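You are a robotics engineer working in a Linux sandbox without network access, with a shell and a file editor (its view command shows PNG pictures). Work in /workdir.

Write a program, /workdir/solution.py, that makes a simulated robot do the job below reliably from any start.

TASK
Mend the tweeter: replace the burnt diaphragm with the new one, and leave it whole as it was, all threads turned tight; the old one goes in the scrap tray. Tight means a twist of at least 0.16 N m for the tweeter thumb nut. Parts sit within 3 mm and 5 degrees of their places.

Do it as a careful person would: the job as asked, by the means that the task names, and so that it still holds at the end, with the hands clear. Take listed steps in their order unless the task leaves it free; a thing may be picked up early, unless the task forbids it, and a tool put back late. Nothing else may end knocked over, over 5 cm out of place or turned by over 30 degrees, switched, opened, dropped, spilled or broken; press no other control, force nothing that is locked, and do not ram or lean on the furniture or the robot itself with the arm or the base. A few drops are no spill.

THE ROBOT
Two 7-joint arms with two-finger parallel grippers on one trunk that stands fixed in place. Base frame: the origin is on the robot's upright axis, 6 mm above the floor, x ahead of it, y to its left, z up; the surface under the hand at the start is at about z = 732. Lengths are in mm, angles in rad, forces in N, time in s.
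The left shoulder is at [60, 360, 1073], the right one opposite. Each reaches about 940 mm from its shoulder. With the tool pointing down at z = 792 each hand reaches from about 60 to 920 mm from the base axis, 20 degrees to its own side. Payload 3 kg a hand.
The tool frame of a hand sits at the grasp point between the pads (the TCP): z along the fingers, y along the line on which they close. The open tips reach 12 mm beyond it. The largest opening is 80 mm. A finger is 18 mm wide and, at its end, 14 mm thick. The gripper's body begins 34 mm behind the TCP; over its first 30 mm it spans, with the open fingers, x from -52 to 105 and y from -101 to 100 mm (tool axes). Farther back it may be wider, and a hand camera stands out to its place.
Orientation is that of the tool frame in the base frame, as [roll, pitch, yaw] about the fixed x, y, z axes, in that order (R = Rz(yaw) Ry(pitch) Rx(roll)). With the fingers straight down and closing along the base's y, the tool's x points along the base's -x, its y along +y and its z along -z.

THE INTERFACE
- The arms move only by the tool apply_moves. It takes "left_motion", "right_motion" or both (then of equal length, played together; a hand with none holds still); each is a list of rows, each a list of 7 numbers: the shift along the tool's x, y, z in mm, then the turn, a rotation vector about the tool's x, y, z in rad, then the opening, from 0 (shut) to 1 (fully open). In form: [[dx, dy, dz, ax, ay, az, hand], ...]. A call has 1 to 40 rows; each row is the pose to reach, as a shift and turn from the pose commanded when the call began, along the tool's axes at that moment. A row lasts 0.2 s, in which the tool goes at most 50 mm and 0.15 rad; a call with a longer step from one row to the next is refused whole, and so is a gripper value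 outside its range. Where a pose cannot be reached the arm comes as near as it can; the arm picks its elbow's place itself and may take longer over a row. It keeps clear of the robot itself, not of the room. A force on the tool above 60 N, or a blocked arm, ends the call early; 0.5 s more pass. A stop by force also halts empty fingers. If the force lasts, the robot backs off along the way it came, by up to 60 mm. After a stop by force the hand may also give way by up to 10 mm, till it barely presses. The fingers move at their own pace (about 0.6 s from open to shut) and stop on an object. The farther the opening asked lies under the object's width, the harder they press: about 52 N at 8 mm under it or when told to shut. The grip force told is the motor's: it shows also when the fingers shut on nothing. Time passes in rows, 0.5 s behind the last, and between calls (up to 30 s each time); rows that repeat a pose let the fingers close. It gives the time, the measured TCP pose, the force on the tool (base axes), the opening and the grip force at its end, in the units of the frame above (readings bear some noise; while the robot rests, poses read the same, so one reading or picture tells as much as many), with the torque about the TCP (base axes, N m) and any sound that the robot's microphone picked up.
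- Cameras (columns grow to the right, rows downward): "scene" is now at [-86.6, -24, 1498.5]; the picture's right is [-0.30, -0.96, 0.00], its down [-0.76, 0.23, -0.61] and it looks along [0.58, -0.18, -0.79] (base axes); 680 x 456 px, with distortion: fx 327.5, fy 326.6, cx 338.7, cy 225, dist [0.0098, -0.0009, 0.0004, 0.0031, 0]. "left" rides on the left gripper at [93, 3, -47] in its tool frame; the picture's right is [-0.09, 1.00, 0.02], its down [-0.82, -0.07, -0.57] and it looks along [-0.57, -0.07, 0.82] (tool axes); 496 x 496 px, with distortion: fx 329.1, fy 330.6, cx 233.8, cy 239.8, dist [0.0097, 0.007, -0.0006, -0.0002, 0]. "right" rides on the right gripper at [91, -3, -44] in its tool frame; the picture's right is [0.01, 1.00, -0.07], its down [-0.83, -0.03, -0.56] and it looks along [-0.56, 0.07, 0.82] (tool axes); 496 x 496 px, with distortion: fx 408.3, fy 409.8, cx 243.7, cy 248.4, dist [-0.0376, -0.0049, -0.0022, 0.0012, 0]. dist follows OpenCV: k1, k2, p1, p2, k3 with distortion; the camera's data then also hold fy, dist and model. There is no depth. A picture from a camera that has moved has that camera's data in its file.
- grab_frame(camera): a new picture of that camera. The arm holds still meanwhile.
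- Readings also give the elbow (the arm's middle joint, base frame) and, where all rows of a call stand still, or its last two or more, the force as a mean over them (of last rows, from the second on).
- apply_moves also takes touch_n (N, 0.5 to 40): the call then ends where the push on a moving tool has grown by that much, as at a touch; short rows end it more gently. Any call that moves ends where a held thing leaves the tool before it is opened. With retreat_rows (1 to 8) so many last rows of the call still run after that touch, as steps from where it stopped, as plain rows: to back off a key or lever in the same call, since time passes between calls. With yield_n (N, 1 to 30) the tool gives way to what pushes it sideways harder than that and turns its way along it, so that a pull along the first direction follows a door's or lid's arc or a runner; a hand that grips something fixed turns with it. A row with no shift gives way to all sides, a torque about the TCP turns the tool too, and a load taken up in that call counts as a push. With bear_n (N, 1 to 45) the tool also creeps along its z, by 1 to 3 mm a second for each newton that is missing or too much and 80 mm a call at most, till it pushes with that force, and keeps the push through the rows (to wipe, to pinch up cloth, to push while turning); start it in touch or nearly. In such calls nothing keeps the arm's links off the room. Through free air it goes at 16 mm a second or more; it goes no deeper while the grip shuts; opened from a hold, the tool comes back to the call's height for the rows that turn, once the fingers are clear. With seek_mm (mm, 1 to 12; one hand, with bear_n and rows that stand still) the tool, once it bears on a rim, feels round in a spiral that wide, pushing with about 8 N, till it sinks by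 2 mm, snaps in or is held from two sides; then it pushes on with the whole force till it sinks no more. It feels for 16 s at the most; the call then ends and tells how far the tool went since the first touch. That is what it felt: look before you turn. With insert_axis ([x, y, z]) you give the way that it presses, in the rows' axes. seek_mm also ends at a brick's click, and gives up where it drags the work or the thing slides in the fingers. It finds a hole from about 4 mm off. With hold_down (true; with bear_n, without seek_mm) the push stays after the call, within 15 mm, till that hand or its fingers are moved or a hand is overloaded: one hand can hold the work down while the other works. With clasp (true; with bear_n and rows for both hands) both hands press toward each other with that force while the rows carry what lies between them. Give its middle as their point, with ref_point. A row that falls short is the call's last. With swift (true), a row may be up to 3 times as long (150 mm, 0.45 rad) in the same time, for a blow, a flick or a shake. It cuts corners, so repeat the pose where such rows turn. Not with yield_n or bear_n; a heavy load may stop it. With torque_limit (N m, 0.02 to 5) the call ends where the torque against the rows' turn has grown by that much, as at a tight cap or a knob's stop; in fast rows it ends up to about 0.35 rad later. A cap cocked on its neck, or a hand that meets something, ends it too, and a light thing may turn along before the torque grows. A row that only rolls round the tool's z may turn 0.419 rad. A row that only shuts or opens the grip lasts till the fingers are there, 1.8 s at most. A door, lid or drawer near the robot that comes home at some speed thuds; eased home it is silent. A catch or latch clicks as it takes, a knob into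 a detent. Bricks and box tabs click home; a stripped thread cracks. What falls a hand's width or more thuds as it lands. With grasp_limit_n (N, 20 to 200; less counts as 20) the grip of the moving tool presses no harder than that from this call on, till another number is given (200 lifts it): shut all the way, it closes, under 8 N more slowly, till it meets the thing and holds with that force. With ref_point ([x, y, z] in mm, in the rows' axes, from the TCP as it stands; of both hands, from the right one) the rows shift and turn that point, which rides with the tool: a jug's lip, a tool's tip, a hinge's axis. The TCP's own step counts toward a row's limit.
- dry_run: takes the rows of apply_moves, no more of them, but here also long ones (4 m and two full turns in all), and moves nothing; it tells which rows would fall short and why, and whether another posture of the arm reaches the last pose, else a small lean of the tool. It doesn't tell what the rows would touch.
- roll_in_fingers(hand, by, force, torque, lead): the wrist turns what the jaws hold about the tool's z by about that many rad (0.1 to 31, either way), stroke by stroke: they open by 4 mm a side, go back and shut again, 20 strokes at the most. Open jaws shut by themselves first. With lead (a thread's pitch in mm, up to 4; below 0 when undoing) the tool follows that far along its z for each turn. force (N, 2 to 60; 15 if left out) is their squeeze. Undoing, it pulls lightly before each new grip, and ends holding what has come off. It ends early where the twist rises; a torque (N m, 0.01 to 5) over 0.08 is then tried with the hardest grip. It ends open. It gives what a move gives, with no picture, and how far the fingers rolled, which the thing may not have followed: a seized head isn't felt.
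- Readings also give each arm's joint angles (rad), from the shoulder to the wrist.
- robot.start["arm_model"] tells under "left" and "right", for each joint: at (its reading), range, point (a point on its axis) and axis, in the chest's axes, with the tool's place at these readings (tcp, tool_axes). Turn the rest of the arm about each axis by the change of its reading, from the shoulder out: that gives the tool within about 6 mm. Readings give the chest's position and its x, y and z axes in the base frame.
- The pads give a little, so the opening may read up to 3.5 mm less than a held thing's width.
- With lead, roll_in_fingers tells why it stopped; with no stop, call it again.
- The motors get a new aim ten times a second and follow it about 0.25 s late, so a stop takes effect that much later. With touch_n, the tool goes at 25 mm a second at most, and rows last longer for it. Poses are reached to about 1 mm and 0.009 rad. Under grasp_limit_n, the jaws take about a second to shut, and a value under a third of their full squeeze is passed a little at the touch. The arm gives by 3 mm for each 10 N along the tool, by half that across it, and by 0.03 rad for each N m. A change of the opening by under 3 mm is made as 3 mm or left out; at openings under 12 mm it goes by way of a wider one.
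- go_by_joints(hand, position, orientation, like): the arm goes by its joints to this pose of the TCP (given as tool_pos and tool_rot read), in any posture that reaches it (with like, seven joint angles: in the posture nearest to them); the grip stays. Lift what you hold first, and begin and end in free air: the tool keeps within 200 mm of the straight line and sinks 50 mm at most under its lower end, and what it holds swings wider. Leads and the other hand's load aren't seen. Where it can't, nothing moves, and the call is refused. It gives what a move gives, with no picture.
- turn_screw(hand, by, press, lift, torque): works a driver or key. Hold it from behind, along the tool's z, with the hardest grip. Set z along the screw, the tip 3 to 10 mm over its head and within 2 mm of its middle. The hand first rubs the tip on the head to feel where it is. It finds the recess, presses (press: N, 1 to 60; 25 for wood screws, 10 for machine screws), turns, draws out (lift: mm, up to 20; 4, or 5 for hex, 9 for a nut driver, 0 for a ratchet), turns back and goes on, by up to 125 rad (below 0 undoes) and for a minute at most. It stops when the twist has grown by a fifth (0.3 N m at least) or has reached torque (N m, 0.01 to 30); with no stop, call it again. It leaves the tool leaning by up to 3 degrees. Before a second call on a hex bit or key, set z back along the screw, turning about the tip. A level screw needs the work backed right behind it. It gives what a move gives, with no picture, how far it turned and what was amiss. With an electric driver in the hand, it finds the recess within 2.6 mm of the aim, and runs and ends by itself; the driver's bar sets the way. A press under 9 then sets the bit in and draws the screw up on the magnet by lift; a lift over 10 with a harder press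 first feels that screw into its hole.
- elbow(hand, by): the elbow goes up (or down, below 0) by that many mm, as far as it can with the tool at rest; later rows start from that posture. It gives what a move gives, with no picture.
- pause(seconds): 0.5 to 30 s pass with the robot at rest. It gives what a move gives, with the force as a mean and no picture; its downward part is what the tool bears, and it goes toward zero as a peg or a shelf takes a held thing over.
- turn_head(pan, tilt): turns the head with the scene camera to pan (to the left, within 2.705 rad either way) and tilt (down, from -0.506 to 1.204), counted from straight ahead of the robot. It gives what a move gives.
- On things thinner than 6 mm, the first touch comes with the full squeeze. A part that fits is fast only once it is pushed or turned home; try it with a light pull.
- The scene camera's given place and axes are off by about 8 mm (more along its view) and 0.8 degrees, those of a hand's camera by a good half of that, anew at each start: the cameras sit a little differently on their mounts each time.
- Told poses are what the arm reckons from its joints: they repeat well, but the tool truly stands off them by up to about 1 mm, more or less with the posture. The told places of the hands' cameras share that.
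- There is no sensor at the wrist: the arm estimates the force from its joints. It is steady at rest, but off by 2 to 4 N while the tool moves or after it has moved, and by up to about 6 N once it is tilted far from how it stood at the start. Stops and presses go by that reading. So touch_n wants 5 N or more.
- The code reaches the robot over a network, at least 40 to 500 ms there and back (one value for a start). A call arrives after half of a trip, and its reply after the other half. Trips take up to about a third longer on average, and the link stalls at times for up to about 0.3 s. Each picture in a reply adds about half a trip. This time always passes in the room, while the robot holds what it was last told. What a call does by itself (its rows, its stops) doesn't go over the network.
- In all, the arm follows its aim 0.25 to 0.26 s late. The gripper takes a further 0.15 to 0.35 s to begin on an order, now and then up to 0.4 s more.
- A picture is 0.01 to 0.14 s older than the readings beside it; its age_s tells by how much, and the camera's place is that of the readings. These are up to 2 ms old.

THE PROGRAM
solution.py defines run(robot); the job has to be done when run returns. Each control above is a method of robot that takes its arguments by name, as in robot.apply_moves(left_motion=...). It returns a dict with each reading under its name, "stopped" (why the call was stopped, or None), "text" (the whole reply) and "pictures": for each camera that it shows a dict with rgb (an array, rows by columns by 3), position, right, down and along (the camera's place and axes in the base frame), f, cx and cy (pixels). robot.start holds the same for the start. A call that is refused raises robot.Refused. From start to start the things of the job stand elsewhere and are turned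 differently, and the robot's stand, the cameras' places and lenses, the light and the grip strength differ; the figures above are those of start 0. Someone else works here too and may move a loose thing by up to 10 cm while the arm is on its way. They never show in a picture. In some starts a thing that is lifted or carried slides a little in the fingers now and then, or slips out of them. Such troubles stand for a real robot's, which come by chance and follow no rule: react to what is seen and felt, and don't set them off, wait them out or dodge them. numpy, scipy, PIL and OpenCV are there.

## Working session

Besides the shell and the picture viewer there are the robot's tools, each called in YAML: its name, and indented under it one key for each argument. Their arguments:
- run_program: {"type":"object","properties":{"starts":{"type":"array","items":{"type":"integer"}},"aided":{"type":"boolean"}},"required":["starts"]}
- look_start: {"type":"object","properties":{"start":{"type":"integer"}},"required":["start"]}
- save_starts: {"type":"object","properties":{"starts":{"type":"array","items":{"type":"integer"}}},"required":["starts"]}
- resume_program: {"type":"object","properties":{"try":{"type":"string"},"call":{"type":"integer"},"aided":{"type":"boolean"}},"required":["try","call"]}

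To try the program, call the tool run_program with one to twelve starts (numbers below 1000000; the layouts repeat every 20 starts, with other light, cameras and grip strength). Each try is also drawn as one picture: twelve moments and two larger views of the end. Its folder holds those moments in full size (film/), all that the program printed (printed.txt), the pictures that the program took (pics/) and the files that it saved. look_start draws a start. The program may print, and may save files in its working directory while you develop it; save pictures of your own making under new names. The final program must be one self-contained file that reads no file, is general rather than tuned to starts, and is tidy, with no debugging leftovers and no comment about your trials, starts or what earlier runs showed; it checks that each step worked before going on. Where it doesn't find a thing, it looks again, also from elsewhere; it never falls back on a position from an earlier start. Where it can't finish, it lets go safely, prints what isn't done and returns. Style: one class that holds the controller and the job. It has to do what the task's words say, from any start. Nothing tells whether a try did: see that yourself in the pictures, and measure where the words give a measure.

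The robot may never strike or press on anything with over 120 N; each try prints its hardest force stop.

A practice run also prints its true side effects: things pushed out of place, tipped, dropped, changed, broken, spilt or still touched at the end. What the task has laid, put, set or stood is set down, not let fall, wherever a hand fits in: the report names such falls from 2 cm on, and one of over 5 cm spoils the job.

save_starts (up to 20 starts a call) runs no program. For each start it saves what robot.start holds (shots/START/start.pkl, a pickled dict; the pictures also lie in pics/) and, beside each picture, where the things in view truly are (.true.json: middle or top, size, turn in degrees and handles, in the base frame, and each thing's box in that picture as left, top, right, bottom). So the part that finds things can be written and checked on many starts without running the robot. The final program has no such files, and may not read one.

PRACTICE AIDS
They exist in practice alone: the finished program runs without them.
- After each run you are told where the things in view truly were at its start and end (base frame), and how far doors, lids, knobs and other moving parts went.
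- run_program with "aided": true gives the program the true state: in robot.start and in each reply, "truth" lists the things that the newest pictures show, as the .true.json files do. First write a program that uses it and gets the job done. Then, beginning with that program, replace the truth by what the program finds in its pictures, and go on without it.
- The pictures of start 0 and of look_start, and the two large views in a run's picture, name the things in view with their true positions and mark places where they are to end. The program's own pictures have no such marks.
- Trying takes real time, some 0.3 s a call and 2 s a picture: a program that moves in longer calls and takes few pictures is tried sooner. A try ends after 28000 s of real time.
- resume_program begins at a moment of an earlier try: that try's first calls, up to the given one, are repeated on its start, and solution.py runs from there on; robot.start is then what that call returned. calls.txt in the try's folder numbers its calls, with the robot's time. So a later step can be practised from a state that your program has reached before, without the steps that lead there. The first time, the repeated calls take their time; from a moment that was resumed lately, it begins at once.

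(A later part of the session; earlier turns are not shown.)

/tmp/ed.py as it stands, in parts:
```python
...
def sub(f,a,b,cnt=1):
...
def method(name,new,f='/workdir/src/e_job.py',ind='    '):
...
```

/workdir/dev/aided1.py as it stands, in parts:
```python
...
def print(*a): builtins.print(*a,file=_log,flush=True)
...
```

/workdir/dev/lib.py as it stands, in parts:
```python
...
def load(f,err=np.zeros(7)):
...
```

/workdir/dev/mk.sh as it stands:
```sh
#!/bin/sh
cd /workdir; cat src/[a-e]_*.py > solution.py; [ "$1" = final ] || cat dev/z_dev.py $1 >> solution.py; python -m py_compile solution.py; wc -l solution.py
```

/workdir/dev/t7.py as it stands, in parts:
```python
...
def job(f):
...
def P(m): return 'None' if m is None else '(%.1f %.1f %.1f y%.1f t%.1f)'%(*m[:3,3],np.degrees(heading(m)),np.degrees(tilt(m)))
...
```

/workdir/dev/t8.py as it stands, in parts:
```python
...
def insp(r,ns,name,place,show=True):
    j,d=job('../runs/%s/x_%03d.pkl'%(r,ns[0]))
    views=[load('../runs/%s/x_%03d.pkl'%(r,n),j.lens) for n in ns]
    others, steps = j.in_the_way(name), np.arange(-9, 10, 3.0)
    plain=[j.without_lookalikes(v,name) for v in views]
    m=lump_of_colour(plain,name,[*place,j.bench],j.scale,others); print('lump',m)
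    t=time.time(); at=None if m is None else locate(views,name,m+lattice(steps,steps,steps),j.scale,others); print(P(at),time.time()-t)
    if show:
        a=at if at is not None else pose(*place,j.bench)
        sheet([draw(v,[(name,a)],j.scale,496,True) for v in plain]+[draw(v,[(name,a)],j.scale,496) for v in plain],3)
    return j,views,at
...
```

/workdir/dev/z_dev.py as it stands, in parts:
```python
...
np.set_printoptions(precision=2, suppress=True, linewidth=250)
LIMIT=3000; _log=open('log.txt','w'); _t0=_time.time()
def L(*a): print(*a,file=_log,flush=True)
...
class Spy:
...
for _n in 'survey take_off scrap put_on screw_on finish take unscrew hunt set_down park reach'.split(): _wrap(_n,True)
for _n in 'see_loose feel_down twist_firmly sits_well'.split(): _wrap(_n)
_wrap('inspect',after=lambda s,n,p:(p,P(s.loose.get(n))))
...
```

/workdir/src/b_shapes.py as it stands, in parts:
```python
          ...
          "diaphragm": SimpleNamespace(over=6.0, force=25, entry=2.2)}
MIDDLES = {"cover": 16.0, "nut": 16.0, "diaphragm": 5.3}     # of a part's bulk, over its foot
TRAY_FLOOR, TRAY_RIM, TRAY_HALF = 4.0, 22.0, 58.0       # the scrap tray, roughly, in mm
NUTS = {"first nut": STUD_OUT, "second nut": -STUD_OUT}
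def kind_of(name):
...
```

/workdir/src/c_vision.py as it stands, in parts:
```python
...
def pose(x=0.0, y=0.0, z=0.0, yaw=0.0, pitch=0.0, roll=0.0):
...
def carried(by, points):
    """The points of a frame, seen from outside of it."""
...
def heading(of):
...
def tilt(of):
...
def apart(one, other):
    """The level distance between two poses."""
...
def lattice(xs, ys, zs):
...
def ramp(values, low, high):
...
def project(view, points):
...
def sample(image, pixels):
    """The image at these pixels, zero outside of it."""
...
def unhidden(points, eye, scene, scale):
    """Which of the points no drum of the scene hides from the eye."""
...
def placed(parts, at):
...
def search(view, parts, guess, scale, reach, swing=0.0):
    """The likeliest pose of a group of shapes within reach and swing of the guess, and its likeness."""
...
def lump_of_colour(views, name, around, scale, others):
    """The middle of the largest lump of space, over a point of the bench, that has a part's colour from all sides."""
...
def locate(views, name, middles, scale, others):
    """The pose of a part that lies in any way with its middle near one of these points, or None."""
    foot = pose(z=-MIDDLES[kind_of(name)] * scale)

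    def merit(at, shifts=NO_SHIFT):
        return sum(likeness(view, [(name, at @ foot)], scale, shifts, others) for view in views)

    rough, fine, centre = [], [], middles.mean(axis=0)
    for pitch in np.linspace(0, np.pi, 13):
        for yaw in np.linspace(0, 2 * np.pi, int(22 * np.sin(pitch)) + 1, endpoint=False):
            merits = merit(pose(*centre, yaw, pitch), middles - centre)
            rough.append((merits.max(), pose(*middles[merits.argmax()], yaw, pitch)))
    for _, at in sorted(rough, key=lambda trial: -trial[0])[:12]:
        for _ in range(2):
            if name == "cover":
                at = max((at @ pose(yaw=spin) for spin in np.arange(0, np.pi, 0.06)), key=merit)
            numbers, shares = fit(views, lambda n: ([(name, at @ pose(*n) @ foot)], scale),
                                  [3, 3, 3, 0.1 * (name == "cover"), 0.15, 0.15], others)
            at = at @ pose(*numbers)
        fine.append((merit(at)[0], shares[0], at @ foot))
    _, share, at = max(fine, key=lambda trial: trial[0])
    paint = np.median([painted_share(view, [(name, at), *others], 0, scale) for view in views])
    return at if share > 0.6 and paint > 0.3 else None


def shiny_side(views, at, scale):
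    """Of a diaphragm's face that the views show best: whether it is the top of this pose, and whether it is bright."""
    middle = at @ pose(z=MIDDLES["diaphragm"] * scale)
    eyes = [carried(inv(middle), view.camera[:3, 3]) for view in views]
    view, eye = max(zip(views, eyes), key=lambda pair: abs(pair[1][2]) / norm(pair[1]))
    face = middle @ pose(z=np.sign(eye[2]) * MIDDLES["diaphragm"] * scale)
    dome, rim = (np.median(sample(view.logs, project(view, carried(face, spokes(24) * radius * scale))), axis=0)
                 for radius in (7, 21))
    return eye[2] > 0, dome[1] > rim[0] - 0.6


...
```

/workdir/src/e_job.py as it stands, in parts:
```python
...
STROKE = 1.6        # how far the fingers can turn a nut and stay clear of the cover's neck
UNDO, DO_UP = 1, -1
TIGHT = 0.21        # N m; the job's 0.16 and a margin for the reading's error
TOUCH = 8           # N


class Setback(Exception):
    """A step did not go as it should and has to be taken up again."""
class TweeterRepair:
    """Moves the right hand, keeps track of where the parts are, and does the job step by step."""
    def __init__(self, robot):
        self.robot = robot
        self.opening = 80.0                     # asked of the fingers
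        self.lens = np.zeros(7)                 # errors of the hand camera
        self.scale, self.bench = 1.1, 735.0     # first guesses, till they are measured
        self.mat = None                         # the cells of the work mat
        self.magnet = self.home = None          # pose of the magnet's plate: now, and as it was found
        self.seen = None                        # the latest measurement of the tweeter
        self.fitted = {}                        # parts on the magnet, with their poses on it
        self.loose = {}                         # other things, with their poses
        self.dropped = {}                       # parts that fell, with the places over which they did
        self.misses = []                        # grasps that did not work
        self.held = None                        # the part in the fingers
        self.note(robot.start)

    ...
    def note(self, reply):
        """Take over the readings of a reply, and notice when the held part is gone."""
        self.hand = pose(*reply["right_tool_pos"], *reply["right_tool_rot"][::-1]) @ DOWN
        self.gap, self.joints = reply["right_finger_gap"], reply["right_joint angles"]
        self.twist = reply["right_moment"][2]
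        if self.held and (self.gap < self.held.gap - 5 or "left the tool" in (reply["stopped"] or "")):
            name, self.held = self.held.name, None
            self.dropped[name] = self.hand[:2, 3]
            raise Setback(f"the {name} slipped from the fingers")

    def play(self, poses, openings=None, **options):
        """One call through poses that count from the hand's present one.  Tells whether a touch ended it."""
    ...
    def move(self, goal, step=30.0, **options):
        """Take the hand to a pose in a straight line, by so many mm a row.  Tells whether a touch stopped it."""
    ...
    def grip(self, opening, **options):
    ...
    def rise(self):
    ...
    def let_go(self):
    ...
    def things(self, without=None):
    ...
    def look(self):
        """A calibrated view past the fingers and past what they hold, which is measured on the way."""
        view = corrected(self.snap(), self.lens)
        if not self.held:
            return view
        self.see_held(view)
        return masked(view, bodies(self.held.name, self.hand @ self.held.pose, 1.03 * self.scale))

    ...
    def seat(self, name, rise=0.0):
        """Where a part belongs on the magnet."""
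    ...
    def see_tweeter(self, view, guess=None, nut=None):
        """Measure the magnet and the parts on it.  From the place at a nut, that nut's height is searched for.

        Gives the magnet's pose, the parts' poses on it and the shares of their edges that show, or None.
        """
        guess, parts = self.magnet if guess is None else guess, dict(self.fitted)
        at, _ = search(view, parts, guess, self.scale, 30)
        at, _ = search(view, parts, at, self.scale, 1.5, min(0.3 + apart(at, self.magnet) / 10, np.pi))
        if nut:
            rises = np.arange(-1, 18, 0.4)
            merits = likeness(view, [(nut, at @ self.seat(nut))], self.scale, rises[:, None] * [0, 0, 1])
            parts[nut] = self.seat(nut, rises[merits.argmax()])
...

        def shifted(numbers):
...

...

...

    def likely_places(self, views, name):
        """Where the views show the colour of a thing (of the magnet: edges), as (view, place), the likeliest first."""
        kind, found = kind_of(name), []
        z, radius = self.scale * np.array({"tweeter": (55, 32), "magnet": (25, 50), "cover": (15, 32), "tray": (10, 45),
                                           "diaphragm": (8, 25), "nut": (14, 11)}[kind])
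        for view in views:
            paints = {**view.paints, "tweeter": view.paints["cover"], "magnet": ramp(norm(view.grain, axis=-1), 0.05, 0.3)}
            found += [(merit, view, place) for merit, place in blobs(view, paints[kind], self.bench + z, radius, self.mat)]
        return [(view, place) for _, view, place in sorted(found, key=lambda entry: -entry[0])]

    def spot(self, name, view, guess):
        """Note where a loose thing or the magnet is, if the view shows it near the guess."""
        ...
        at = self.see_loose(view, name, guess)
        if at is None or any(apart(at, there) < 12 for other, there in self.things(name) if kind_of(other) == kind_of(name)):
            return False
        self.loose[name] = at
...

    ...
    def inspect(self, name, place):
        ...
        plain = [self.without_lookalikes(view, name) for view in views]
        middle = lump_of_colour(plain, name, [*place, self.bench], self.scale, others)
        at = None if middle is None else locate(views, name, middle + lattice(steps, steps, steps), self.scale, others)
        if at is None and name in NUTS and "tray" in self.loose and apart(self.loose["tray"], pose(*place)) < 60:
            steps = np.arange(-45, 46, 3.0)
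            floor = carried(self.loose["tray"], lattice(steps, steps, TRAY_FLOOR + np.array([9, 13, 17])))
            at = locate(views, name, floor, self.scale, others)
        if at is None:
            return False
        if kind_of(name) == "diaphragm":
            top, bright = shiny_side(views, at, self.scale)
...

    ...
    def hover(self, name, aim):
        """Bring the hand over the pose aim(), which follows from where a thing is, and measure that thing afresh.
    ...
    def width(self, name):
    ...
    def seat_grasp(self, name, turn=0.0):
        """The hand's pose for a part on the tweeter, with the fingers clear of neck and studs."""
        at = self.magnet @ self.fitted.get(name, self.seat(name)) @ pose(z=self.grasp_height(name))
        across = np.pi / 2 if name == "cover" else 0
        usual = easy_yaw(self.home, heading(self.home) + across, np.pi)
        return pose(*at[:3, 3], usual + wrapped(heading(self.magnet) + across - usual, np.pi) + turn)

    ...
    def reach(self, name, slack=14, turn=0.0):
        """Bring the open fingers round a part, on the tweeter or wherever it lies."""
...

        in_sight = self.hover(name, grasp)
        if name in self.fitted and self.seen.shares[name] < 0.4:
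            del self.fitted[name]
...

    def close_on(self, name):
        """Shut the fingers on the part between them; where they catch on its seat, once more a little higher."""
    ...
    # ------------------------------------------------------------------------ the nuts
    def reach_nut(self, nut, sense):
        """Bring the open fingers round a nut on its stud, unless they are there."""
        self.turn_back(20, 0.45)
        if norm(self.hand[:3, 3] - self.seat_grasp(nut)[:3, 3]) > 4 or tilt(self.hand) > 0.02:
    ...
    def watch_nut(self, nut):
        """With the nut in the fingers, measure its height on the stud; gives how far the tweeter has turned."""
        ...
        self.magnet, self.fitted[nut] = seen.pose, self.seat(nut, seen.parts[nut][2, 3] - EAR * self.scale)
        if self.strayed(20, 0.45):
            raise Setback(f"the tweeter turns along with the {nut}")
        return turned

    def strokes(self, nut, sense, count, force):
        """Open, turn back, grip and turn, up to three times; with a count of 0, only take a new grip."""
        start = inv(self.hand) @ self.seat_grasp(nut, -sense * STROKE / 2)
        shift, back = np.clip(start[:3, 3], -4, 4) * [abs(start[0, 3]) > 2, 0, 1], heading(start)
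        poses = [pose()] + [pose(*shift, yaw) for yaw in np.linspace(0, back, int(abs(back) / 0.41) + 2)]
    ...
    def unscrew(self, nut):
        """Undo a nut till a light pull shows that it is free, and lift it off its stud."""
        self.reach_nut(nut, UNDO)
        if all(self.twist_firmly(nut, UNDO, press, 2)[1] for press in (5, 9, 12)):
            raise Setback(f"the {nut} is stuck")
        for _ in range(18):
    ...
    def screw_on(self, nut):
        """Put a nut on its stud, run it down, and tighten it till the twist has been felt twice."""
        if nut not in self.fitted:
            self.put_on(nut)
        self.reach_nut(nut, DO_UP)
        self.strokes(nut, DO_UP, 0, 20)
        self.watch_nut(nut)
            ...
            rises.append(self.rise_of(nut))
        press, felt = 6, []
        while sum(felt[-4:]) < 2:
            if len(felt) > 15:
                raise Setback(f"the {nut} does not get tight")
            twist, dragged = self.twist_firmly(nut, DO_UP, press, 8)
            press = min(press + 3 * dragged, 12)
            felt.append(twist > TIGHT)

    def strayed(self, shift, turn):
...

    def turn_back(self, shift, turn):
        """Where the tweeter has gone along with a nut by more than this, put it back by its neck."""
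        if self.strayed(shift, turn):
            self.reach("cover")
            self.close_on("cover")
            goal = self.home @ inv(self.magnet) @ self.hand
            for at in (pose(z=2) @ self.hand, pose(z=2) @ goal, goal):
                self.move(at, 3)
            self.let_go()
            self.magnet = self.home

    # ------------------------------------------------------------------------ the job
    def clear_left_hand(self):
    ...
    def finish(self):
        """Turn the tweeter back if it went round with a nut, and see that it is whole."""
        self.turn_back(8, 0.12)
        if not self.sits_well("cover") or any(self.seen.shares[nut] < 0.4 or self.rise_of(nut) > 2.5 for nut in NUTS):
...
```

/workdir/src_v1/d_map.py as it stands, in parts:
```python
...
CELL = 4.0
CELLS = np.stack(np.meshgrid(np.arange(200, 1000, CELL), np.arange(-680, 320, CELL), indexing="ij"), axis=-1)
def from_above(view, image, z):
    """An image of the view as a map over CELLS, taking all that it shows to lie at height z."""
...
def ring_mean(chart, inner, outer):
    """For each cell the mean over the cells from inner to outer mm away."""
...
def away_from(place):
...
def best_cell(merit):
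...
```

View /workdir/pics/a.png

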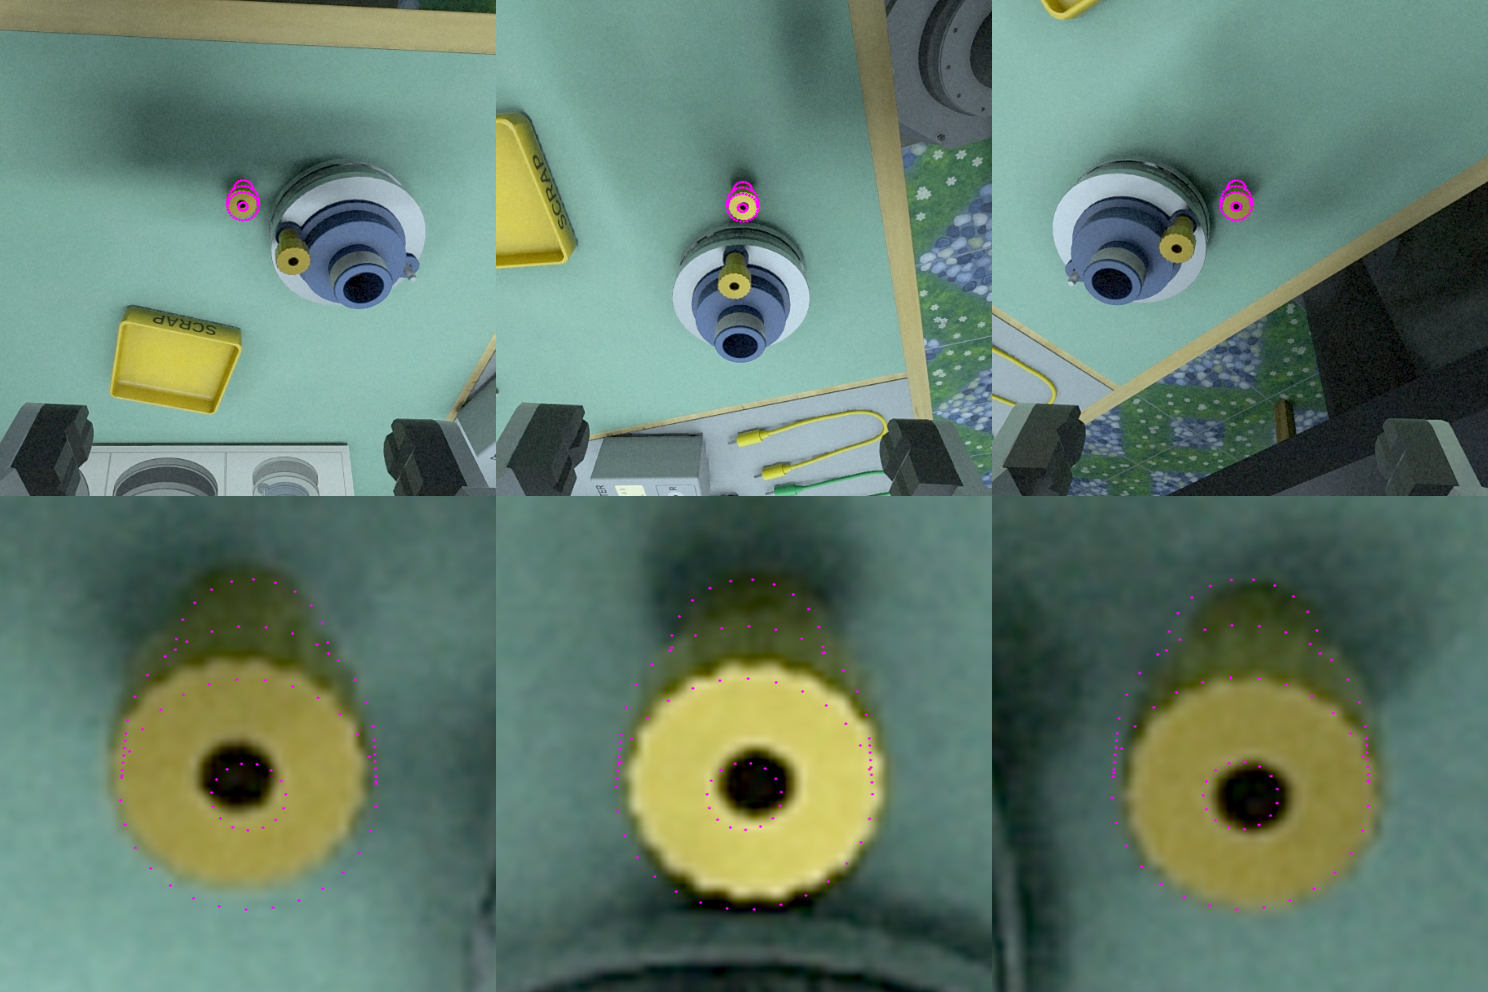

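```bash
cd /workdir && cat > /tmp/e.py <<'E'
exec(open('/workdir/dev/ed.py').read())
method('lump_of_colour','',V,'')
method('blobs','''
def blobs(chart, radius, mat):
    """Patches of a map that are about so large and stand alone, as (merit, place); mat round them counts."""
    merit = ring_mean(chart, 0, radius) - ring_mean(chart, radius + 15, radius + 35)
    merit *= 0.2 + ring_mean(mat, radius + 20, radius + 50)
    found = []
    while merit.max() > 0.05 and len(found) < 3:
        found.append((merit.max(), best_cell(merit)))
        merit *= away_from(found[-1][1]) > 2 * radius
    return found


def lumps(views, name, around, scale, others, mat):
    """The middles of the lumps of space, near a point of the bench, that have a part's colour from several sides."""
    near, levels = away_from(around) < 130, np.arange(2, 110, CELL)
    points = np.array([(*cell, around[2] + z) for cell in CELLS[near] for z in levels])
    votes = np.zeros(len(points))
    for view in views:
        pixels = project(view, points)
        painted = sample(cv2.GaussianBlur(view.paints[kind_of(name)], (0, 0), 2), pixels) > 0.25
        seen = (sample(view.clear, pixels) > 0.99) & unhidden(points, view.camera[:3, 3], others, scale)
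        votes += seen * np.where(painted, 1, -1)
    solid, chart, radius = np.maximum(votes - 1, 0), np.zeros(near.shape), BULKS[kind_of(name)].radius * scale
    chart[near] = solid.reshape(-1, len(levels)).sum(axis=1)
    return [np.average(points, axis=0, weights=solid * (norm(points[:, :2] - place, axis=1) < radius + 12))
            for _, place in blobs(chart, radius, mat)]
''',M,'')
sub(B,'''MIDDLES = {"cover": 16.0, "nut": 16.0, "diaphragm": 5.3}     # of a part's bulk, over its foot
''','''# The bulk of a thing: the height of its middle over its foot, and its radius.
BULKS = {kind: SimpleNamespace(middle=middle, radius=radius) for kind, middle, radius in (
    ("tweeter", 55, 32), ("magnet", 25, 50), ("cover", 16, 32), ("nut", 15, 11), ("diaphragm", 5.3, 25),
    ("tray", 10, 45))}
''')
sub(V,'MIDDLES[kind_of(name)]','BULKS[kind_of(name)].middle')
sub(V,'MIDDLES["diaphragm"]','BULKS["diaphragm"].middle',9)
sub(J,'MIDDLES["diaphragm"]','BULKS["diaphragm"].middle')
method('likely_places','''
    def likely_places(self, views, name):
        """Where the views show a thing's colour (the magnet's edges), as (view, place), the likeliest first."""
        bulk, found = BULKS[kind_of(name)], []
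        for view in views:
            edges = ramp(norm(view.grain, axis=-1), 0.05, 0.3)
            paint = {**view.paints, "tweeter": view.paints["cover"], "magnet": edges}[kind_of(name)]
            chart = from_above(view, paint * view.clear, self.bench + bulk.middle * self.scale)
            found += [(merit, view, place) for merit, place in blobs(chart, bulk.radius * self.scale, self.mat)]
        return [(view, place) for _, view, place in sorted(found, key=lambda entry: -entry[0])]
''')
sub(J,'''        middle = lump_of_colour(plain, name, [*place, self.bench], self.scale, others)
        at = None if middle is None else locate(views, name, middle + lattice(steps, steps, steps), self.scale, others)
        if at is None and name in NUTS and "tray" in self.loose and apart(self.loose["tray"], pose(*place)) < 60:
            steps = np.arange(-45, 46, 3.0)
            floor = carried(self.loose["tray"], lattice(steps, steps, TRAY_FLOOR + np.array([9, 13, 17])))
            at = locate(views, name, floor, self.scale, others)
        if at is None:
            return False
''','''        regions = [middle + lattice(steps, steps, steps)
                   for middle in lumps(plain, name, [*place, self.bench], self.scale, others, self.mat)]
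        if name in NUTS and "tray" in self.loose and apart(self.loose["tray"], pose(*place)) < 60:
            steps = np.arange(-45, 46, 3.0)     # there a nut does not show by its colour
            regions.append(carried(self.loose["tray"], lattice(steps, steps, TRAY_FLOOR + np.array([9, 13, 17]))))
        trials = (locate(views, name, region, self.scale, others) for region in regions)
        at = next((at for at in trials if at is not None), None)
        if at is None:
            return False
''')
sub(J,'''        at, _ = search(view, parts, guess, self.scale, 30)
        at, _ = search(view, parts, at, self.scale, 1.5, min(0.3 + apart(at, self.magnet) / 10, np.pi))
''','''        if nut:
            stud = self.seat(nut)
            guess = search(view, dict(placed(parts, inv(stud))), guess @ stud, self.scale, 0, 1.0)[0] @ inv(stud)
        at, _ = search(view, parts, guess, self.scale, 30)
        at, _ = search(view, parts, at, self.scale, 1.5, min(0.3 + apart(at, self.magnet) / 10, 0.3 if nut else np.pi))
''')
sub(J,'''                if not self.held:
                    self.let_go()
        return step''','''                with suppress(Setback):
                    if not self.held:
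                        self.let_go()
                    self.rise()
        return step''')
sub(J,'''        across = np.pi / 2 if name == "cover" else 0
''','''        across = np.pi / 2 if name == "cover" and not NUTS.keys() & self.fitted.keys() else 0
''')
sub(J,'with the fingers clear of neck and studs."""','with the fingers clear of neck, studs and nuts."""')
sub(J,'''        self.twist = reply["right_moment"][2]
''','''        self.force, self.twist = np.array(reply["right_contact_force"]), reply["right_moment"][2]
''')
method('twist_firmly','''
    def bear_down(self, press):
        """Press on the gripped nut by so many mm, and a little toward the magnet's middle, to load all of its foot."""
        unloaded = self.force
        self.play([pose(z=-press * share) for share in (0.3, 0.6, 1)])
        inward = (self.magnet - self.hand)[:3, 3] / apart(self.magnet, self.hand)
        x, y, _ = np.clip(GIVE * (self.force - unloaded + INWARD * inward) @ self.hand[:3, :3], -2.5, 2.5)
        self.play([pose(x, y)])
        return pose(x, y, -press)

    def twist_firmly(self, nut, sense, press, steps):
        """Turn a nut step by step with a hard grip, pressing down by so many mm so that the tweeter stays.

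        Ends early where the twist grows or the tweeter turns along.  Gives the twist, as the drop of
        the reading when the fingers open, and whether the tweeter turned.
        """
        self.strokes(nut, sense, 0, 45)
        pressed = self.bear_down(press)
        idle, turned = max(sense * self.twist, 0), 0.0
        for _ in range(steps):
            self.play([pose(yaw=sense * 0.05 * row) for row in range(1, 5)])
            pressed = pressed @ pose(yaw=sense * 0.2)
            loaded = self.twist
            turned += sense * self.watch_nut(nut)
            if idle - sense * loaded > TIGHT or turned > 0.06:
                break
        self.play([inv(pressed) @ pose(yaw=heading(pressed))] * 3, [0, 0, self.width(nut) + 7])
        return sense * (self.twist - loaded), turned > 0.06
''')
sub(J,'''TOUCH = 8           # N
''','''TOUCH = 8           # N
GIVE = 0.15         # mm by which the arm gives sideways for each N
INWARD = 4
''')
sub(J,'''        press, felt = 6, []
        while sum(felt[-4:]) < 2:
            if len(felt) > 15:
                raise Setback(f"the {nut} does not get tight")
            twist, dragged = self.twist_firmly(nut, DO_UP, press, 8)
            press = min(press + 3 * dragged, 12)
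            felt.append(twist > TIGHT)
''','''        press, twists = 9, []
        while sum(twists[-3:]) < 3 * TIGHT or sorted(twists[-3:] + [0])[-2] < TIGHT:
            if len(twists) > 20:
                raise Setback(f"the {nut} does not get tight")
            twist, dragged = self.twist_firmly(nut, DO_UP, press, 8)
            press = 13 if dragged else press
            twists.append(twist)
''')
sub('dev/t8.py',"m=lump_of_colour(plain,name,[*place,j.bench],j.scale,others); print('lump',m)","m=lumps(plain,name,[*place,j.bench],j.scale,others,j.mat); print('lump',m); m=m[0] if m else None")
E
python /tmp/e.py; cd dev; python t8.py 014_start73 92,95,98 "first nut" 512 -132
cat > t9.py <<'E'
exec(open('t7.py').read().split("if __name__")[0])
for n in (411,414,417):
    f='../runs/014_start61/x_%03d.pkl'%n; j,d=job(f); v=load(f,j.lens); t=time.time(); s=j.see_tweeter(v,nut='first nut'); print(s and (P(s.pose),s.shares),time.time()-t)
E
python t9.py
cat > res.py <<'E'
# res.py RUN CALL NSTEPS [extra]: dev/x_res.py restores the state of the last picture up to CALL and skips NSTEPS steps
import sys,glob,pickle,base64,zlib
r,c,k=sys.argv[1],int(sys.argv[2]),int(sys.argv[3])
fs=sorted(glob.glob('/workdir/runs/%s/x_*.pkl'%r)); f=[f for f in fs if int(f.split('x_')[-1][:-4])>c][0] if len(sys.argv)<6 else '/workdir/runs/%s/x_%03d.pkl'%(r,int(sys.argv[5]))
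st=pickle.load(open(f,'rb'))['state']; print(f,list(st['fitted']),list(st['loose']),st['held'] and st['held'].name)
open('/workdir/dev/x_res.py','w').write('''
import base64 as _b,zlib as _z
_ST=_pk.loads(_z.decompress(_b.b64decode(%r)))
_at=TweeterRepair.attempt; _cnt=[0]
def _att(self,*a):
    _cnt[0]+=1
    if _cnt[0]>%d: return _at(self,*a)
TweeterRepair.attempt=_att
def _clh(self):
    vars(self).update(_ST); h=self.held; self.held=None; self.note(self.robot.start); self.held=h; self.opening=0 if h else self.gap; self.robot.n=%d
TweeterRepair.clear_left_hand=_clh
'''%(base64.b64encode(zlib.compress(pickle.dumps(st))),k,c)+(open(sys.argv[4]).read() if len(sys.argv)>4 and sys.argv[4]!='-' else ''))
E
cat > x2.py <<'E'
def _rel(self):
    T=self.robot.truth; m=T['horn tweeter magnet'][0]; n=min(T['tweeter thumb nut'],key=lambda x:norm(np.array(x['centre'][:2])-self.hand[:2,3]))
    return m['yaw'],(n['yaw']-m['yaw'])%360
def _x(self):
    global GIVE,INWARD
    self.clear_left_hand(); nut='first nut'; self.strayed=lambda *a:False
    self.strokes(nut,DO_UP,0,45); self.watch_nut(nut)
    for press,GIVE,INWARD in ((6,0,0),(6,.15,0),(6,.15,4),(9,0,0),(9,.15,4),(9,.15,8),(13,.15,4),(1,0,0)):
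        self.strokes(nut,DO_UP,0,45); f0=self.force; p=self.bear_down(press); out=[self.force-f0,_rel(self)]
        m0=_rel(self)[0]
        for i in range(8):
            self.play([pose(yaw=-0.05*r) for r in range(1,5)]); p=p@pose(yaw=-.2); out.append((self.twist,*_rel(self)))
            if m0-_rel(self)[0]>8: break
        self.play([inv(p) @ pose(yaw=heading(p))] * 3, [0, 0, self.width(nut) + 7]); out.append(self.twist)
        print(press,GIVE,INWARD,*out)
        self.grip(0); self.watch_nut(nut)
        self.twist_firmly(nut,UNDO,12,3)
TweeterRepair.run=_x
E
python res.py 014_start67 311 8 x2.py; cd ..; dev/mk.sh dev/x_res.py
```

```text
lump [array([ 511.02, -132.12,  756.78]), array([ 412.69, -163.92,  739.56]), array([ 413.09, -141.61,  739.26])]
(510.6 -132.6 732.3 y-0.2 t0.4) 3.424330234527588
('(575.8 6.1 772.2 y-25.9 t0.0)', {'magnet': np.float64(0.9272727272727272), 'new diaphragm': np.float64(0.0), 'cover': np.float64(0.8850574712643678), 'first nut': np.float64(0.9710144927536232)}) 0.665663480758667
('(579.8 16.9 772.2 y-38.3 t0.0)', {'magnet': np.float64(0.9090909090909091), 'new diaphragm': np.float64(0.0), 'cover': np.float64(0.923728813559322), 'first nut': np.float64(0.9428571428571428)}) 0.6317009925842285
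('(567.3 11.2 772.2 y-28.8 t0.0)', {'magnet': np.float64(0.9736842105263158), 'new diaphragm': np.float64(0.0), 'cover': np.float64(0.6826923076923077), 'first nut': np.float64(0.0)}) 0.6159155368804932
/workdir/runs/014_start67/x_315.pkl ['magnet', 'new diaphragm', 'cover', 'first nut'] ['tray', 'second nut', 'old diaphragm'] None
1408 solution.py
```

resume_program:
  try: "014_start67"
  call: 311
  aided: true

```text
start 67: the program ran to its end; ended at 690 s after 2 calls; force stops 0; side effects: hd nut0 is still touched; picture: runs/015_start67/film.png
truly, at the start (base frame, mm): horn tweeter magnet middle [523.0, -145.0, 771.0], turned -123.0 degrees; throat cover middle [523.0, -145.0, 800.0], turned -123.0 degrees; new diaphragm middle [687.0, -74.0, 752.0], turned 129.0 degrees; tweeter thumb nut middle [546.0, -109.0, 798.0], turned -123.0 degrees; tweeter thumb nut middle [500.0, -180.0, 798.0], turned 51.0 degrees; scrap top [708.0, -277.0, 748.0], turned -145.0 degrees; yellow patch lead middle [525.0, 134.0, 748.0]; yellow plug middle [590.0, 186.0, 752.0], turned -40.0 degrees; scrap tray middle [708.0, -277.0, 755.0], turned -145.0 degrees; yellow plug middle [618.0, 161.0, 751.0], turned -78.0 degrees; green patch lead middle [529.0, 269.0, 748.0]; green plug middle [617.0, 244.0, 751.0], turned -89.0 degrees; green plug middle [624.0, 271.0, 751.0], turned -102.0 degrees
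truly, at the end (base frame, mm): horn tweeter magnet middle [523.0, -144.0, 771.0], turned -124.0 degrees; throat cover middle [523.0, -144.0, 800.0], turned -123.0 degrees; new diaphragm middle [523.0, -145.0, 786.0], turned 126.0 degrees; tweeter thumb nut middle [546.0, -109.0, 798.0], turned 116.0 degrees; tweeter thumb nut middle [679.0, -152.0, 758.0], turned 160.0 degrees; burnt diaphragm middle [708.0, -278.0, 756.0], turned -99.0 degrees; scrap top [709.0, -277.0, 748.0], turned -145.0 degrees; scrap tray middle [709.0, -277.0, 755.0], turned -145.0 degrees; yellow patch lead middle [525.0, 134.0, 748.0]; yellow plug middle [618.0, 161.0, 751.0], turned -78.0 degrees; yellow plug middle [590.0, 186.0, 752.0], turned -40.0 degrees; level meter middle [777.0, 151.0, 771.0], turned -68.0 degrees; green plug middle [617.0, 244.0, 751.0], turned -89.0 degrees; green patch lead middle [529.0, 269.0, 748.0]; orange plug middle [580.0, 370.0, 752.0], turned -66.0 degrees; green plug middle [624.0, 271.0, 751.0], turned -102.0 degrees
^^^^^^^^^^^^^^^^^^^^^^^^^^^^^^^^^^^^^^^^^^^^^^^^^^^^^^^^^^^^^^^^^^^^^^^^^^^^^^^^^^^^^^^^^^^^^^^^^^^^^^^^^^^^^^^^^^^^^^^^^^^^^^^^^^^^^^^^^
AttributeError: Can't get local object '_x.<locals>.<lambda>'
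```

```bash
cd /workdir && python - <<'E'
exec(open('/workdir/dev/ed.py').read())
sub('dev/x2.py',"self.strayed=lambda","TweeterRepair.strayed=lambda")
sub(J,"middle + lattice(steps, steps, steps)","middle + lattice(steps, steps, steps - 4)")
E
cd dev; python res.py 014_start67 311 8 x2.py; cd ..; dev/mk.sh dev/x_res.py
```

```text
/workdir/runs/014_start67/x_315.pkl ['magnet', 'new diaphragm', 'cover', 'first nut'] ['tray', 'second nut', 'old diaphragm'] None
1408 solution.py
```

resume_program:
  try: "014_start67"
  call: 311
  aided: true

```text
start 67: the program ran to its end; ended at 849 s after 93 calls; force stops 0; side effects: hd nut0 is still touched; picture: runs/016_start67/film.png
truly, at the start (base frame, mm): horn tweeter magnet middle [523.0, -145.0, 771.0], turned -123.0 degrees; throat cover middle [523.0, -145.0, 800.0], turned -123.0 degrees; new diaphragm middle [687.0, -74.0, 752.0], turned 129.0 degrees; tweeter thumb nut middle [546.0, -109.0, 798.0], turned -123.0 degrees; tweeter thumb nut middle [500.0, -180.0, 798.0], turned 51.0 degrees; scrap top [708.0, -277.0, 748.0], turned -145.0 degrees; yellow patch lead middle [525.0, 134.0, 748.0]; yellow plug middle [590.0, 186.0, 752.0], turned -40.0 degrees; scrap tray middle [708.0, -277.0, 755.0], turned -145.0 degrees; yellow plug middle [618.0, 161.0, 751.0], turned -78.0 degrees; green patch lead middle [529.0, 269.0, 748.0]; green plug middle [617.0, 244.0, 751.0], turned -89.0 degrees; green plug middle [624.0, 271.0, 751.0], turned -102.0 degrees
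truly, at the end (base frame, mm): horn tweeter magnet middle [506.0, -85.0, 771.0], turned 113.0 degrees; throat cover middle [506.0, -85.0, 800.0], turned 113.0 degrees; tweeter thumb nut middle [522.0, -123.0, 798.0], turned -22.0 degrees; burnt diaphragm middle [708.0, -278.0, 756.0], turned -99.0 degrees; scrap tray middle [709.0, -277.0, 755.0], turned -145.0 degrees; yellow patch lead middle [525.0, 134.0, 748.0]; yellow plug middle [618.0, 161.0, 751.0], turned -78.0 degrees; yellow plug middle [590.0, 186.0, 752.0], turned -40.0 degrees; level meter middle [777.0, 151.0, 771.0], turned -68.0 degrees; green plug middle [617.0, 244.0, 751.0], turned -89.0 degrees; green patch lead middle [529.0, 269.0, 748.0]; green plug middle [624.0, 271.0, 751.0], turned -102.0 degrees; orange plug middle [580.0, 370.0, 752.0], turned -66.0 degrees; leaflet middle [947.0, -197.0, 886.0], turned -83.0 degrees; blue plug middle [576.0, 525.0, 752.0], turned -57.0 degrees; red patch lead middle [515.0, 606.0, 748.0]
6 0 0 [-4.1 -2.3 12.2] (-124.0, 240.0) (0.28, -125.0, 232.0) (0.18, -131.0, 229.0) (0.2, -141.0, 228.0) 0.01
6 0.15 0 [-1.9 -0.8 12.4] (-139.0, 235.0) (0.26, -139.0, 233.0) (0.19, -145.0, 230.0) (0.18, -155.0, 229.0) 0.0
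6 0.15 4 [-0.9 -0.8 12.2] (-153.0, 263.0) (-0.02, -153.0, 251.0) (0.06, -154.0, 244.0) (0.06, -154.0, 237.0) (0.34, -157.0, 231.0) (0.29, -165.0, 229.0) 0.02
9 0 0 [-3.9 -2.4 18.9] (-165.0, 263.0) (-0.01, -165.0, 253.0) (0.04, -165.0, 246.0) (0.17, -165.0, 236.0) (0.2, -167.0, 229.0) (0.19, -175.0, 227.0) -0.06
9 0.15 4 [-3.2 -2.4 18.8] (-171.0, 234.0) (0.2, -171.0, 231.0) (0.21, -179.0, 229.0) (0.2, 173.0, 227.0) (0.13, 163.0, 226.0) (0.13, 152.0, 227.0) (0.36, 142.0, 226.0) (0.35, 133.0, 225.0) (0.3, 124.0, 225.0) 0.12
e "solution.py", line 1353, in g
    r=f(self,*a,**k)
  File "solution.py", line 1113, in watch_nut
    raise Setback(f"the fingers lost the {nut}")
<run_path>.Setback: the fingers lost the first nut
```

```bash
cd /workdir/dev && cat > x2.py <<'E'
def _rel(self):
    T=self.robot.truth; m=T['horn tweeter magnet'][0]; n=min(T['tweeter thumb nut'],key=lambda x:norm(np.array(x['centre'][:2])-self.hand[:2,3]))
    return int(m['yaw']%360),int((n['yaw']-m['yaw'])%360)
def _x(self):
    self.clear_left_hand(); nut='first nut'; TweeterRepair.strayed=lambda *a:False
    self.strokes(nut,DO_UP,0,45); self.watch_nut(nut)
    def go(sense,press,shift,lean,rows=4,n=8):
        self.strokes(nut,sense,0,52); f0=self.force
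        inward=((self.magnet-self.hand)[:3,3]*[1,1,0]/apart(self.magnet,self.hand))@self.hand[:3,:3]
        def at(s):
            p=pose(*(inward*shift*s)[:2],-press*s); p[:3,:3]=Rotation.from_rotvec(np.cross([0,0,1],inward)*lean*s).as_matrix(); return p
        self.play([at(.3),at(.6),at(1)]); p=at(1); df=(self.force-f0)@self.hand[:3,:3]
        out=['in %.1f z %.1f'%(-df@inward,df[2]),self.twist,_rel(self)]
        m0=_rel(self)[0]
        for i in range(n):
            R=p.copy(); R[:3,3]=0
            self.play([inv(R)@pose(yaw=sense*0.2*r/rows)@R for r in range(1,rows+1)]); p=p@inv(R)@pose(yaw=sense*.2)@R; out.append((self.twist,*_rel(self)))
            if abs(m0-_rel(self)[0])>6: break
        out.append('Fz %.0f'%self.force[2])
        self.play([inv(p) @ pose(yaw=heading(p))] * 3, [0, 0, self.width(nut) + 7]); out.append(self.twist)
        if sense<0: print(press,shift,lean,rows,*out)
        self.grip(0); self.watch_nut(nut)
    for a in ((9,0,0),(9,2,0),(9,4,0),(9,2,.03),(14,0,0),(14,3,0),(9,2,0,1),(1,0,0)):
        go(-1,*a); go(1,14,3,0,n=2)
TweeterRepair.run=_x
E
python res.py 014_start67 311 8 x2.py; cd ..; dev/mk.sh dev/x_res.py
```

```text
/workdir/runs/014_start67/x_315.pkl ['magnet', 'new diaphragm', 'cover', 'first nut'] ['tray', 'second nut', 'old diaphragm'] None
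1415 solution.py
```

resume_program:
  try: "014_start67"
  call: 311
  aided: true

```text
start 67: the program ran to its end; ended at 907 s after 120 calls; force stops 0; side effects: none; picture: runs/017_start67/film.png
truly, at the start (base frame, mm): horn tweeter magnet middle [523.0, -145.0, 771.0], turned -123.0 degrees; throat cover middle [523.0, -145.0, 800.0], turned -123.0 degrees; new diaphragm middle [687.0, -74.0, 752.0], turned 129.0 degrees; tweeter thumb nut middle [546.0, -109.0, 798.0], turned -123.0 degrees; tweeter thumb nut middle [500.0, -180.0, 798.0], turned 51.0 degrees; scrap top [708.0, -277.0, 748.0], turned -145.0 degrees; yellow patch lead middle [525.0, 134.0, 748.0]; yellow plug middle [590.0, 186.0, 752.0], turned -40.0 degrees; scrap tray middle [708.0, -277.0, 755.0], turned -145.0 degrees; yellow plug middle [618.0, 161.0, 751.0], turned -78.0 degrees; green patch lead middle [529.0, 269.0, 748.0]; green plug middle [617.0, 244.0, 751.0], turned -89.0 degrees; green plug middle [624.0, 271.0, 751.0], turned -102.0 degrees
truly, at the end (base frame, mm): horn tweeter magnet middle [492.0, -105.0, 771.0], turned 130.0 degrees; throat cover middle [492.0, -106.0, 800.0], turned 130.0 degrees; tweeter thumb nut middle [519.0, -138.0, 798.0], turned 0.0 degrees; tweeter thumb nut middle [679.0, -152.0, 758.0], turned 160.0 degrees; burnt diaphragm middle [708.0, -278.0, 756.0], turned -99.0 degrees; scrap tray middle [709.0, -277.0, 755.0], turned -145.0 degrees; yellow patch lead middle [525.0, 134.0, 748.0]; yellow plug middle [618.0, 161.0, 751.0], turned -78.0 degrees; yellow plug middle [590.0, 186.0, 752.0], turned -40.0 degrees; level meter middle [777.0, 151.0, 771.0], turned -68.0 degrees; green plug middle [617.0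, 244.0, 751.0], turned -89.0 degrees; green patch lead middle [529.0, 269.0, 748.0]; orange plug middle [580.0, 370.0, 752.0], turned -66.0 degrees; green plug middle [624.0, 271.0, 751.0], turned -102.0 degrees; leaflet middle [947.0, -197.0, 886.0], turned -83.0 degrees; blue plug middle [576.0, 525.0, 752.0], turned -57.0 degrees
9 0 0 4 in -7.7 z 20.9 -0.05 (236, 240) (0.2, 234, 233) (0.36, 231, 226) (0.26, 221, 225) Fz 19 0.03
9 2 0 4 in -1.9 z 18.0 0.02 (221, 243) (0.13, 220, 233) (0.32, 215, 228) (0.25, 205, 227) Fz 18 -0.03
9 4 0 4 in 3.1 z 16.5 0.01 (206, 246) (0.2, 206, 235) (0.23, 202, 228) (0.25, 193, 226) Fz 18 -0.09
9 2 0.03 4 in -2.3 z 19.8 0.04 (194, 246) (0.13, 194, 235) (0.22, 190, 228) (0.28, 181, 226) Fz 19 -0.03
14 0 0 4 in -8.0 z 30.1 0.09 (182, 245) (0.23, 181, 235) (0.22, 178, 226) (0.29, 170, 224) Fz 28 0.03
14 3 0 4 in -2.8 z 29.4 0.09 (172, 230) (0.35, 172, 228) (0.42, 167, 225) (0.45, 158, 223) Fz 30 0.05
9 2 0 1 in 0.1 z 18.9 -0.01 (163, 225) (-0.04, 163, 224) (0.13, 154, 225) Fz 17 -0.1
1 0 0 4 in -0.2 z 2.3 0.03 (156, 230) (0.13, 153, 231) (0.04, 145, 230) Fz 4 -0.14
e "solution.py", line 1353, in g
    r=f(self,*a,**k)
  File "solution.py", line 1113, in watch_nut
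    raise Setback(f"the fingers lost the {nut}")
<run_path>.Setback: the fingers lost the first nut
```

```bash
cd /workdir && cat > dev/zs.py <<'E'
import sys,glob,re
for d in sorted(sum((glob.glob('/workdir/runs/%s_*'%a) for a in sys.argv[1:]),[])):
    out=[];z0=None
    for l in open(d+'/log.txt'):
        m=re.match(r"\s+#(\d+) t\d+ (\d+) (\{.*?\})? ?\((\S+) (\S+) (\S+) y\S+ t\S+\) F \[(\S+), (\S+), (\S+)\] Mz (\S+) g (\S+) (\S+)",l)
        if not m: continue
        z,fz,gf=float(m[6]),float(m[9]),float(m[12])
        if m[3] and re.search(r"n': (42|52)",m[3]): z0=z; lo=z; F=0
        elif z0 is not None:
            if gf<5: out.append('%.1f/%d'%(z0-lo,F)); z0=None
            else: lo=min(lo,z); F=max(F,fz)
    print(d[-11:],*out)
E
python dev/zs.py 014 017
```

```text
014_start60 0.0/11 0.1/13 0.9/14 0.9/13 0.7/14 0.8/12 0.7/17 1.2/15 0.1/14 0.5/14 0.4/16 0.1/14 0.6/15 0.0/14
014_start61 0.0/11 0.1/11 0.2/12 0.3/11 0.2/13 0.3/12 0.4/13 0.3/13 0.2/13 0.2/13 0.7/12 0.8/14 0.2/13 0.7/13 0.1/10 1.4/12 0.7/12 0.4/13
014_start64 0.0/11 0.0/12 0.1/12 0.0/13 0.4/13 0.0/13 0.2/14 0.1/14 0.2/15 0.2/14 0.2/14 0.2/12 0.1/15 0.1/14
014_start65 0.0/12 0.0/14 0.5/14 0.3/12 0.7/13 0.9/15 0.5/11 1.0/12 0.5/15 0.3/14 0.6/15 0.2/14 0.3/14 0.4/13 0.0/15
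014_start67 0.1/12 0.1/13 0.6/14 0.3/14 0.4/14 0.5/14 0.4/14 0.4/14 1.4/14 0.7/14 0.2/13 0.4/16 0.1/17 0.5/16 0.3/15 0.8/14 0.2/17 0.3/15 0.3/16 0.6/15
014_start68 0.0/10 0.0/9 0.4/11 0.1/11 0.3/12 0.3/12 0.3/12 0.5/13 1.4/12 0.9/10 0.4/12 0.4/12 0.3/11 0.6/11 0.8/10
014_start71 0.0/12 0.0/12 0.2/14 0.3/11 0.5/14 0.3/14 0.0/13 0.1/15 0.4/15 0.4/14 0.1/14 0.3/17 0.3/14 0.3/14 0.2/14 0.4/13
014_start73 0.0/11
017_start67 0.5/20 0.7/31 0.2/18 0.5/31 0.5/17 0.4/31 0.3/20 0.9/32 0.8/30 0.4/31 0.2/31 0.6/33 0.6/20 0.7/31 0.1/3 14.4/2
```

```bash
cd /workdir && cat > /tmp/e.py <<'E'
exec(open('/workdir/dev/ed.py').read())
method('bear_down','')
sub(J,'''GIVE = 0.15         # mm by which the arm gives sideways for each N
INWARD = 4
''','')
sub(J,'''        self.force, self.twist = np.array(reply["right_contact_force"]), reply["right_moment"][2]
''','''        self.twist = reply["right_moment"][2]
''')
sub(J,"TIGHT = 0.21  ","TIGHT = 0.2   ")
method('twist_firmly','''
    def twist_firmly(self, nut, sense, steps):
        """Turn a nut step by step with a hard grip, pressing down so that the tweeter stays.

        Ends early where the twist grows or the tweeter turns along.  Gives the twist, as the drop of
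        the reading when the fingers open, and whether the tweeter turned.
        """
        self.strokes(nut, sense, 0, 45)
        self.play([pose(z=-self.press * share) for share in (0.3, 0.6, 1)])
        idle, turned = max(sense * self.twist, 0), 0.0
        for _ in range(steps):
            self.play([pose(yaw=sense * STROKE * row / 30) for row in range(1, 6)])
            loaded = self.twist
            turned += sense * self.watch_nut(nut)
            if idle - sense * loaded > 1.25 * TIGHT or turned > 0.06:
                break
        self.play([pose(z=self.press * share) for share in (0.5, 1, 1)], [0, 0, self.width(nut) + 7])
        if turned > 0.06:
            self.press = PRESSES[1]
        return SimpleNamespace(twist=sense * (self.twist - loaded), dragged=turned > 0.06)
''')
sub(J,'''TOUCH = 8           # N
''','''TOUCH = 8           # N
PRESSES = 10, 14    # how far the arm is sent down on a gripped nut: at first, and once the tweeter has turned along
''')
sub(J,'''        self.lens = np.zeros(7) ''','''        self.press = PRESSES[0]
        self.lens = np.zeros(7) ''')
method('reach_nut','')
sub(J,'''        start = inv(self.hand) @ self.seat_grasp(nut, -sense * STROKE / 2)
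''','''        self.turn_back(20, 0.3)
        if norm(self.hand[:3, 3] - self.seat_grasp(nut)[:3, 3]) > 5 or tilt(self.hand) > 0.025:
            self.reach(nut, 8, -sense * STROKE / 2)
        start = inv(self.hand) @ self.seat_grasp(nut, -sense * STROKE / 2)
''')
sub(J,'''"""Open, turn back, grip and turn, up to three times; with a count of 0, only take a new grip."""''','''"""At a nut on its stud: open, turn back, grip and turn, up to three times; with a count of 0, only grip."""''')
sub(J,'''        if self.strayed(20, 0.45):
            raise Setback(f"the tweeter turns along with the {nut}")
''','')
sub(J,'''        self.reach_nut(nut, UNDO)
        if all(self.twist_firmly(nut, UNDO, press, 2)[1] for press in (5, 9, 12)):
''','''        if all(self.twist_firmly(nut, UNDO, 2).dragged for _ in range(3)):
''')
sub(J,'''        self.reach_nut(nut, DO_UP)
''','')
sub(J,'''        press, twists = 9, []
        while sum(twists[-3:]) < 3 * TIGHT or sorted(twists[-3:] + [0])[-2] < TIGHT:
            if len(twists) > 20:
                raise Setback(f"the {nut} does not get tight")
            twist, dragged = self.twist_firmly(nut, DO_UP, press, 8)
            press = 13 if dragged else press
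            twists.append(twist)
''','''        for _ in range(14):
            felt = self.twist_firmly(nut, DO_UP, 6)
            if felt.twist > TIGHT or felt.dragged:
                if np.mean([self.twist_firmly(nut, DO_UP, 2).twist for _ in range(2)]) > TIGHT:
                    return
        raise Setback(f"the {nut} does not get tight")
''')
sub(J,"tighten it till the twist has been felt twice.","tighten it till the twist is felt in further strokes too.")
method('strayed','')
method('turn_back','''
    def turn_back(self, shift, turn):
        """Where the tweeter has gone along with a nut by more than this, slide it back by its neck."""
        if apart(self.magnet, self.home) > shift or abs(heading(inv(self.home) @ self.magnet)) > turn:
            self.reach("cover")
            self.close_on("cover")
            goal = self.home @ inv(self.magnet) @ self.hand
            self.move(goal, 1.5)
            self.let_go()
            self.magnet = self.home
''')
sub(J,'''        in_sight = self.hover(name, grasp)
''','''        self.let_go()
        in_sight = self.hover(name, grasp)
''')
E
python /tmp/e.py; python dev/lint.py | grep -v "unused local"; grep -n "def unscrew" -A22 src/e_job.py
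```

```text
unused globals {'run'}
unknown self. set() unused methods {'run', '__init__'}
long [(829, 125)]
696:    def unscrew(self, nut):
697-        """Undo a nut till a light pull shows that it is free, and lift it off its stud."""
698-        if all(self.twist_firmly(nut, UNDO, 2).dragged for _ in range(3)):
699-            raise Setback(f"the {nut} is stuck")
700-        for _ in range(18):
701-            before = self.rise_of(nut)
702-            self.strokes(nut, UNDO, 3, 40)
703-            self.watch_nut(nut)
704-            rise = self.rise_of(nut)
705-            if rise > 5 and rise - before < 0.45:
706-                self.play([pose(z=2), pose(z=4)])
707-                self.watch_nut(nut)
708-                if self.rise_of(nut) > rise + 2:
709-                    self.lift(nut, pose(*self.hand[:2, 3], (self.magnet @ self.fitted[nut])[2, 3]))
710-                    return
711-                self.play([pose(z=-2), pose(z=-4)])
712-                self.fitted[nut] = self.seat(nut, rise)
713-        raise Setback(f"the {nut} does not come off")
714-
715-    def screw_on(self, nut):
716-        """Put a nut on its stud, run it down, and tighten it till the twist is felt in further strokes too."""
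717-        if nut not in self.fitted:
718-            self.put_on(nut)
```

```bash
cd /workdir && python - <<'E'
exec(open('/workdir/dev/ed.py').read())
sub(J,"self.turn_back(8, 0.12)","self.turn_back(3, 0.06)")
sub(J,'''        if at is None or any(apart(at, there) < 12 for other, there in self.things(name) if kind_of(other) == kind_of(name)):
''','''        twins = [there for other, there in self.things(name) if kind_of(other) == kind_of(name)]
        if at is None or any(apart(at, there) < 12 for there in twins):
''')
sub('dev/z_dev.py',"LIMIT=3000","LIMIT=4200")
E
cat > dev/x_inj.py <<'E'

# ==== injected drops
import random as _rnd
_am=Spy.apply_moves
def _inj(s,_f='apply_moves',**kw):
    if not hasattr(s,'plan'):
        s.rng=_rnd.Random(str(s.start['right_tool_pos'])+'SEED1'); s.cnt={}
        names=s.rng.sample(['first nut','second nut','cover','old diaphragm','new diaphragm'],3)
        s.plan={n:s.rng.randint(3,6 if 'dia' in n else 14) for n in names}; L('PLAN',s.plan)
    h=s.job.held
    if h and _f=='apply_moves' and 'touch_n' not in kw and 'right_motion' in kw:
        s.cnt[h.name]=s.cnt.get(h.name,0)+1
        if s.cnt[h.name]>=s.plan.get(h.name,999):
            del s.plan[h.name]; rows=[list(r) for r in kw['right_motion']]
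            for r in rows: r[6]=min((h.gap+5)/80,1)
            L('INJECT',h.name); d=dict(_am(s,right_motion=rows)); d['stopped']='the held thing left the tool'; return d
    return _am(s,_f,**kw)
Spy.apply_moves=_inj
E
dev/mk.sh dev/x_inj.py
```

```text
1379 solution.py
```

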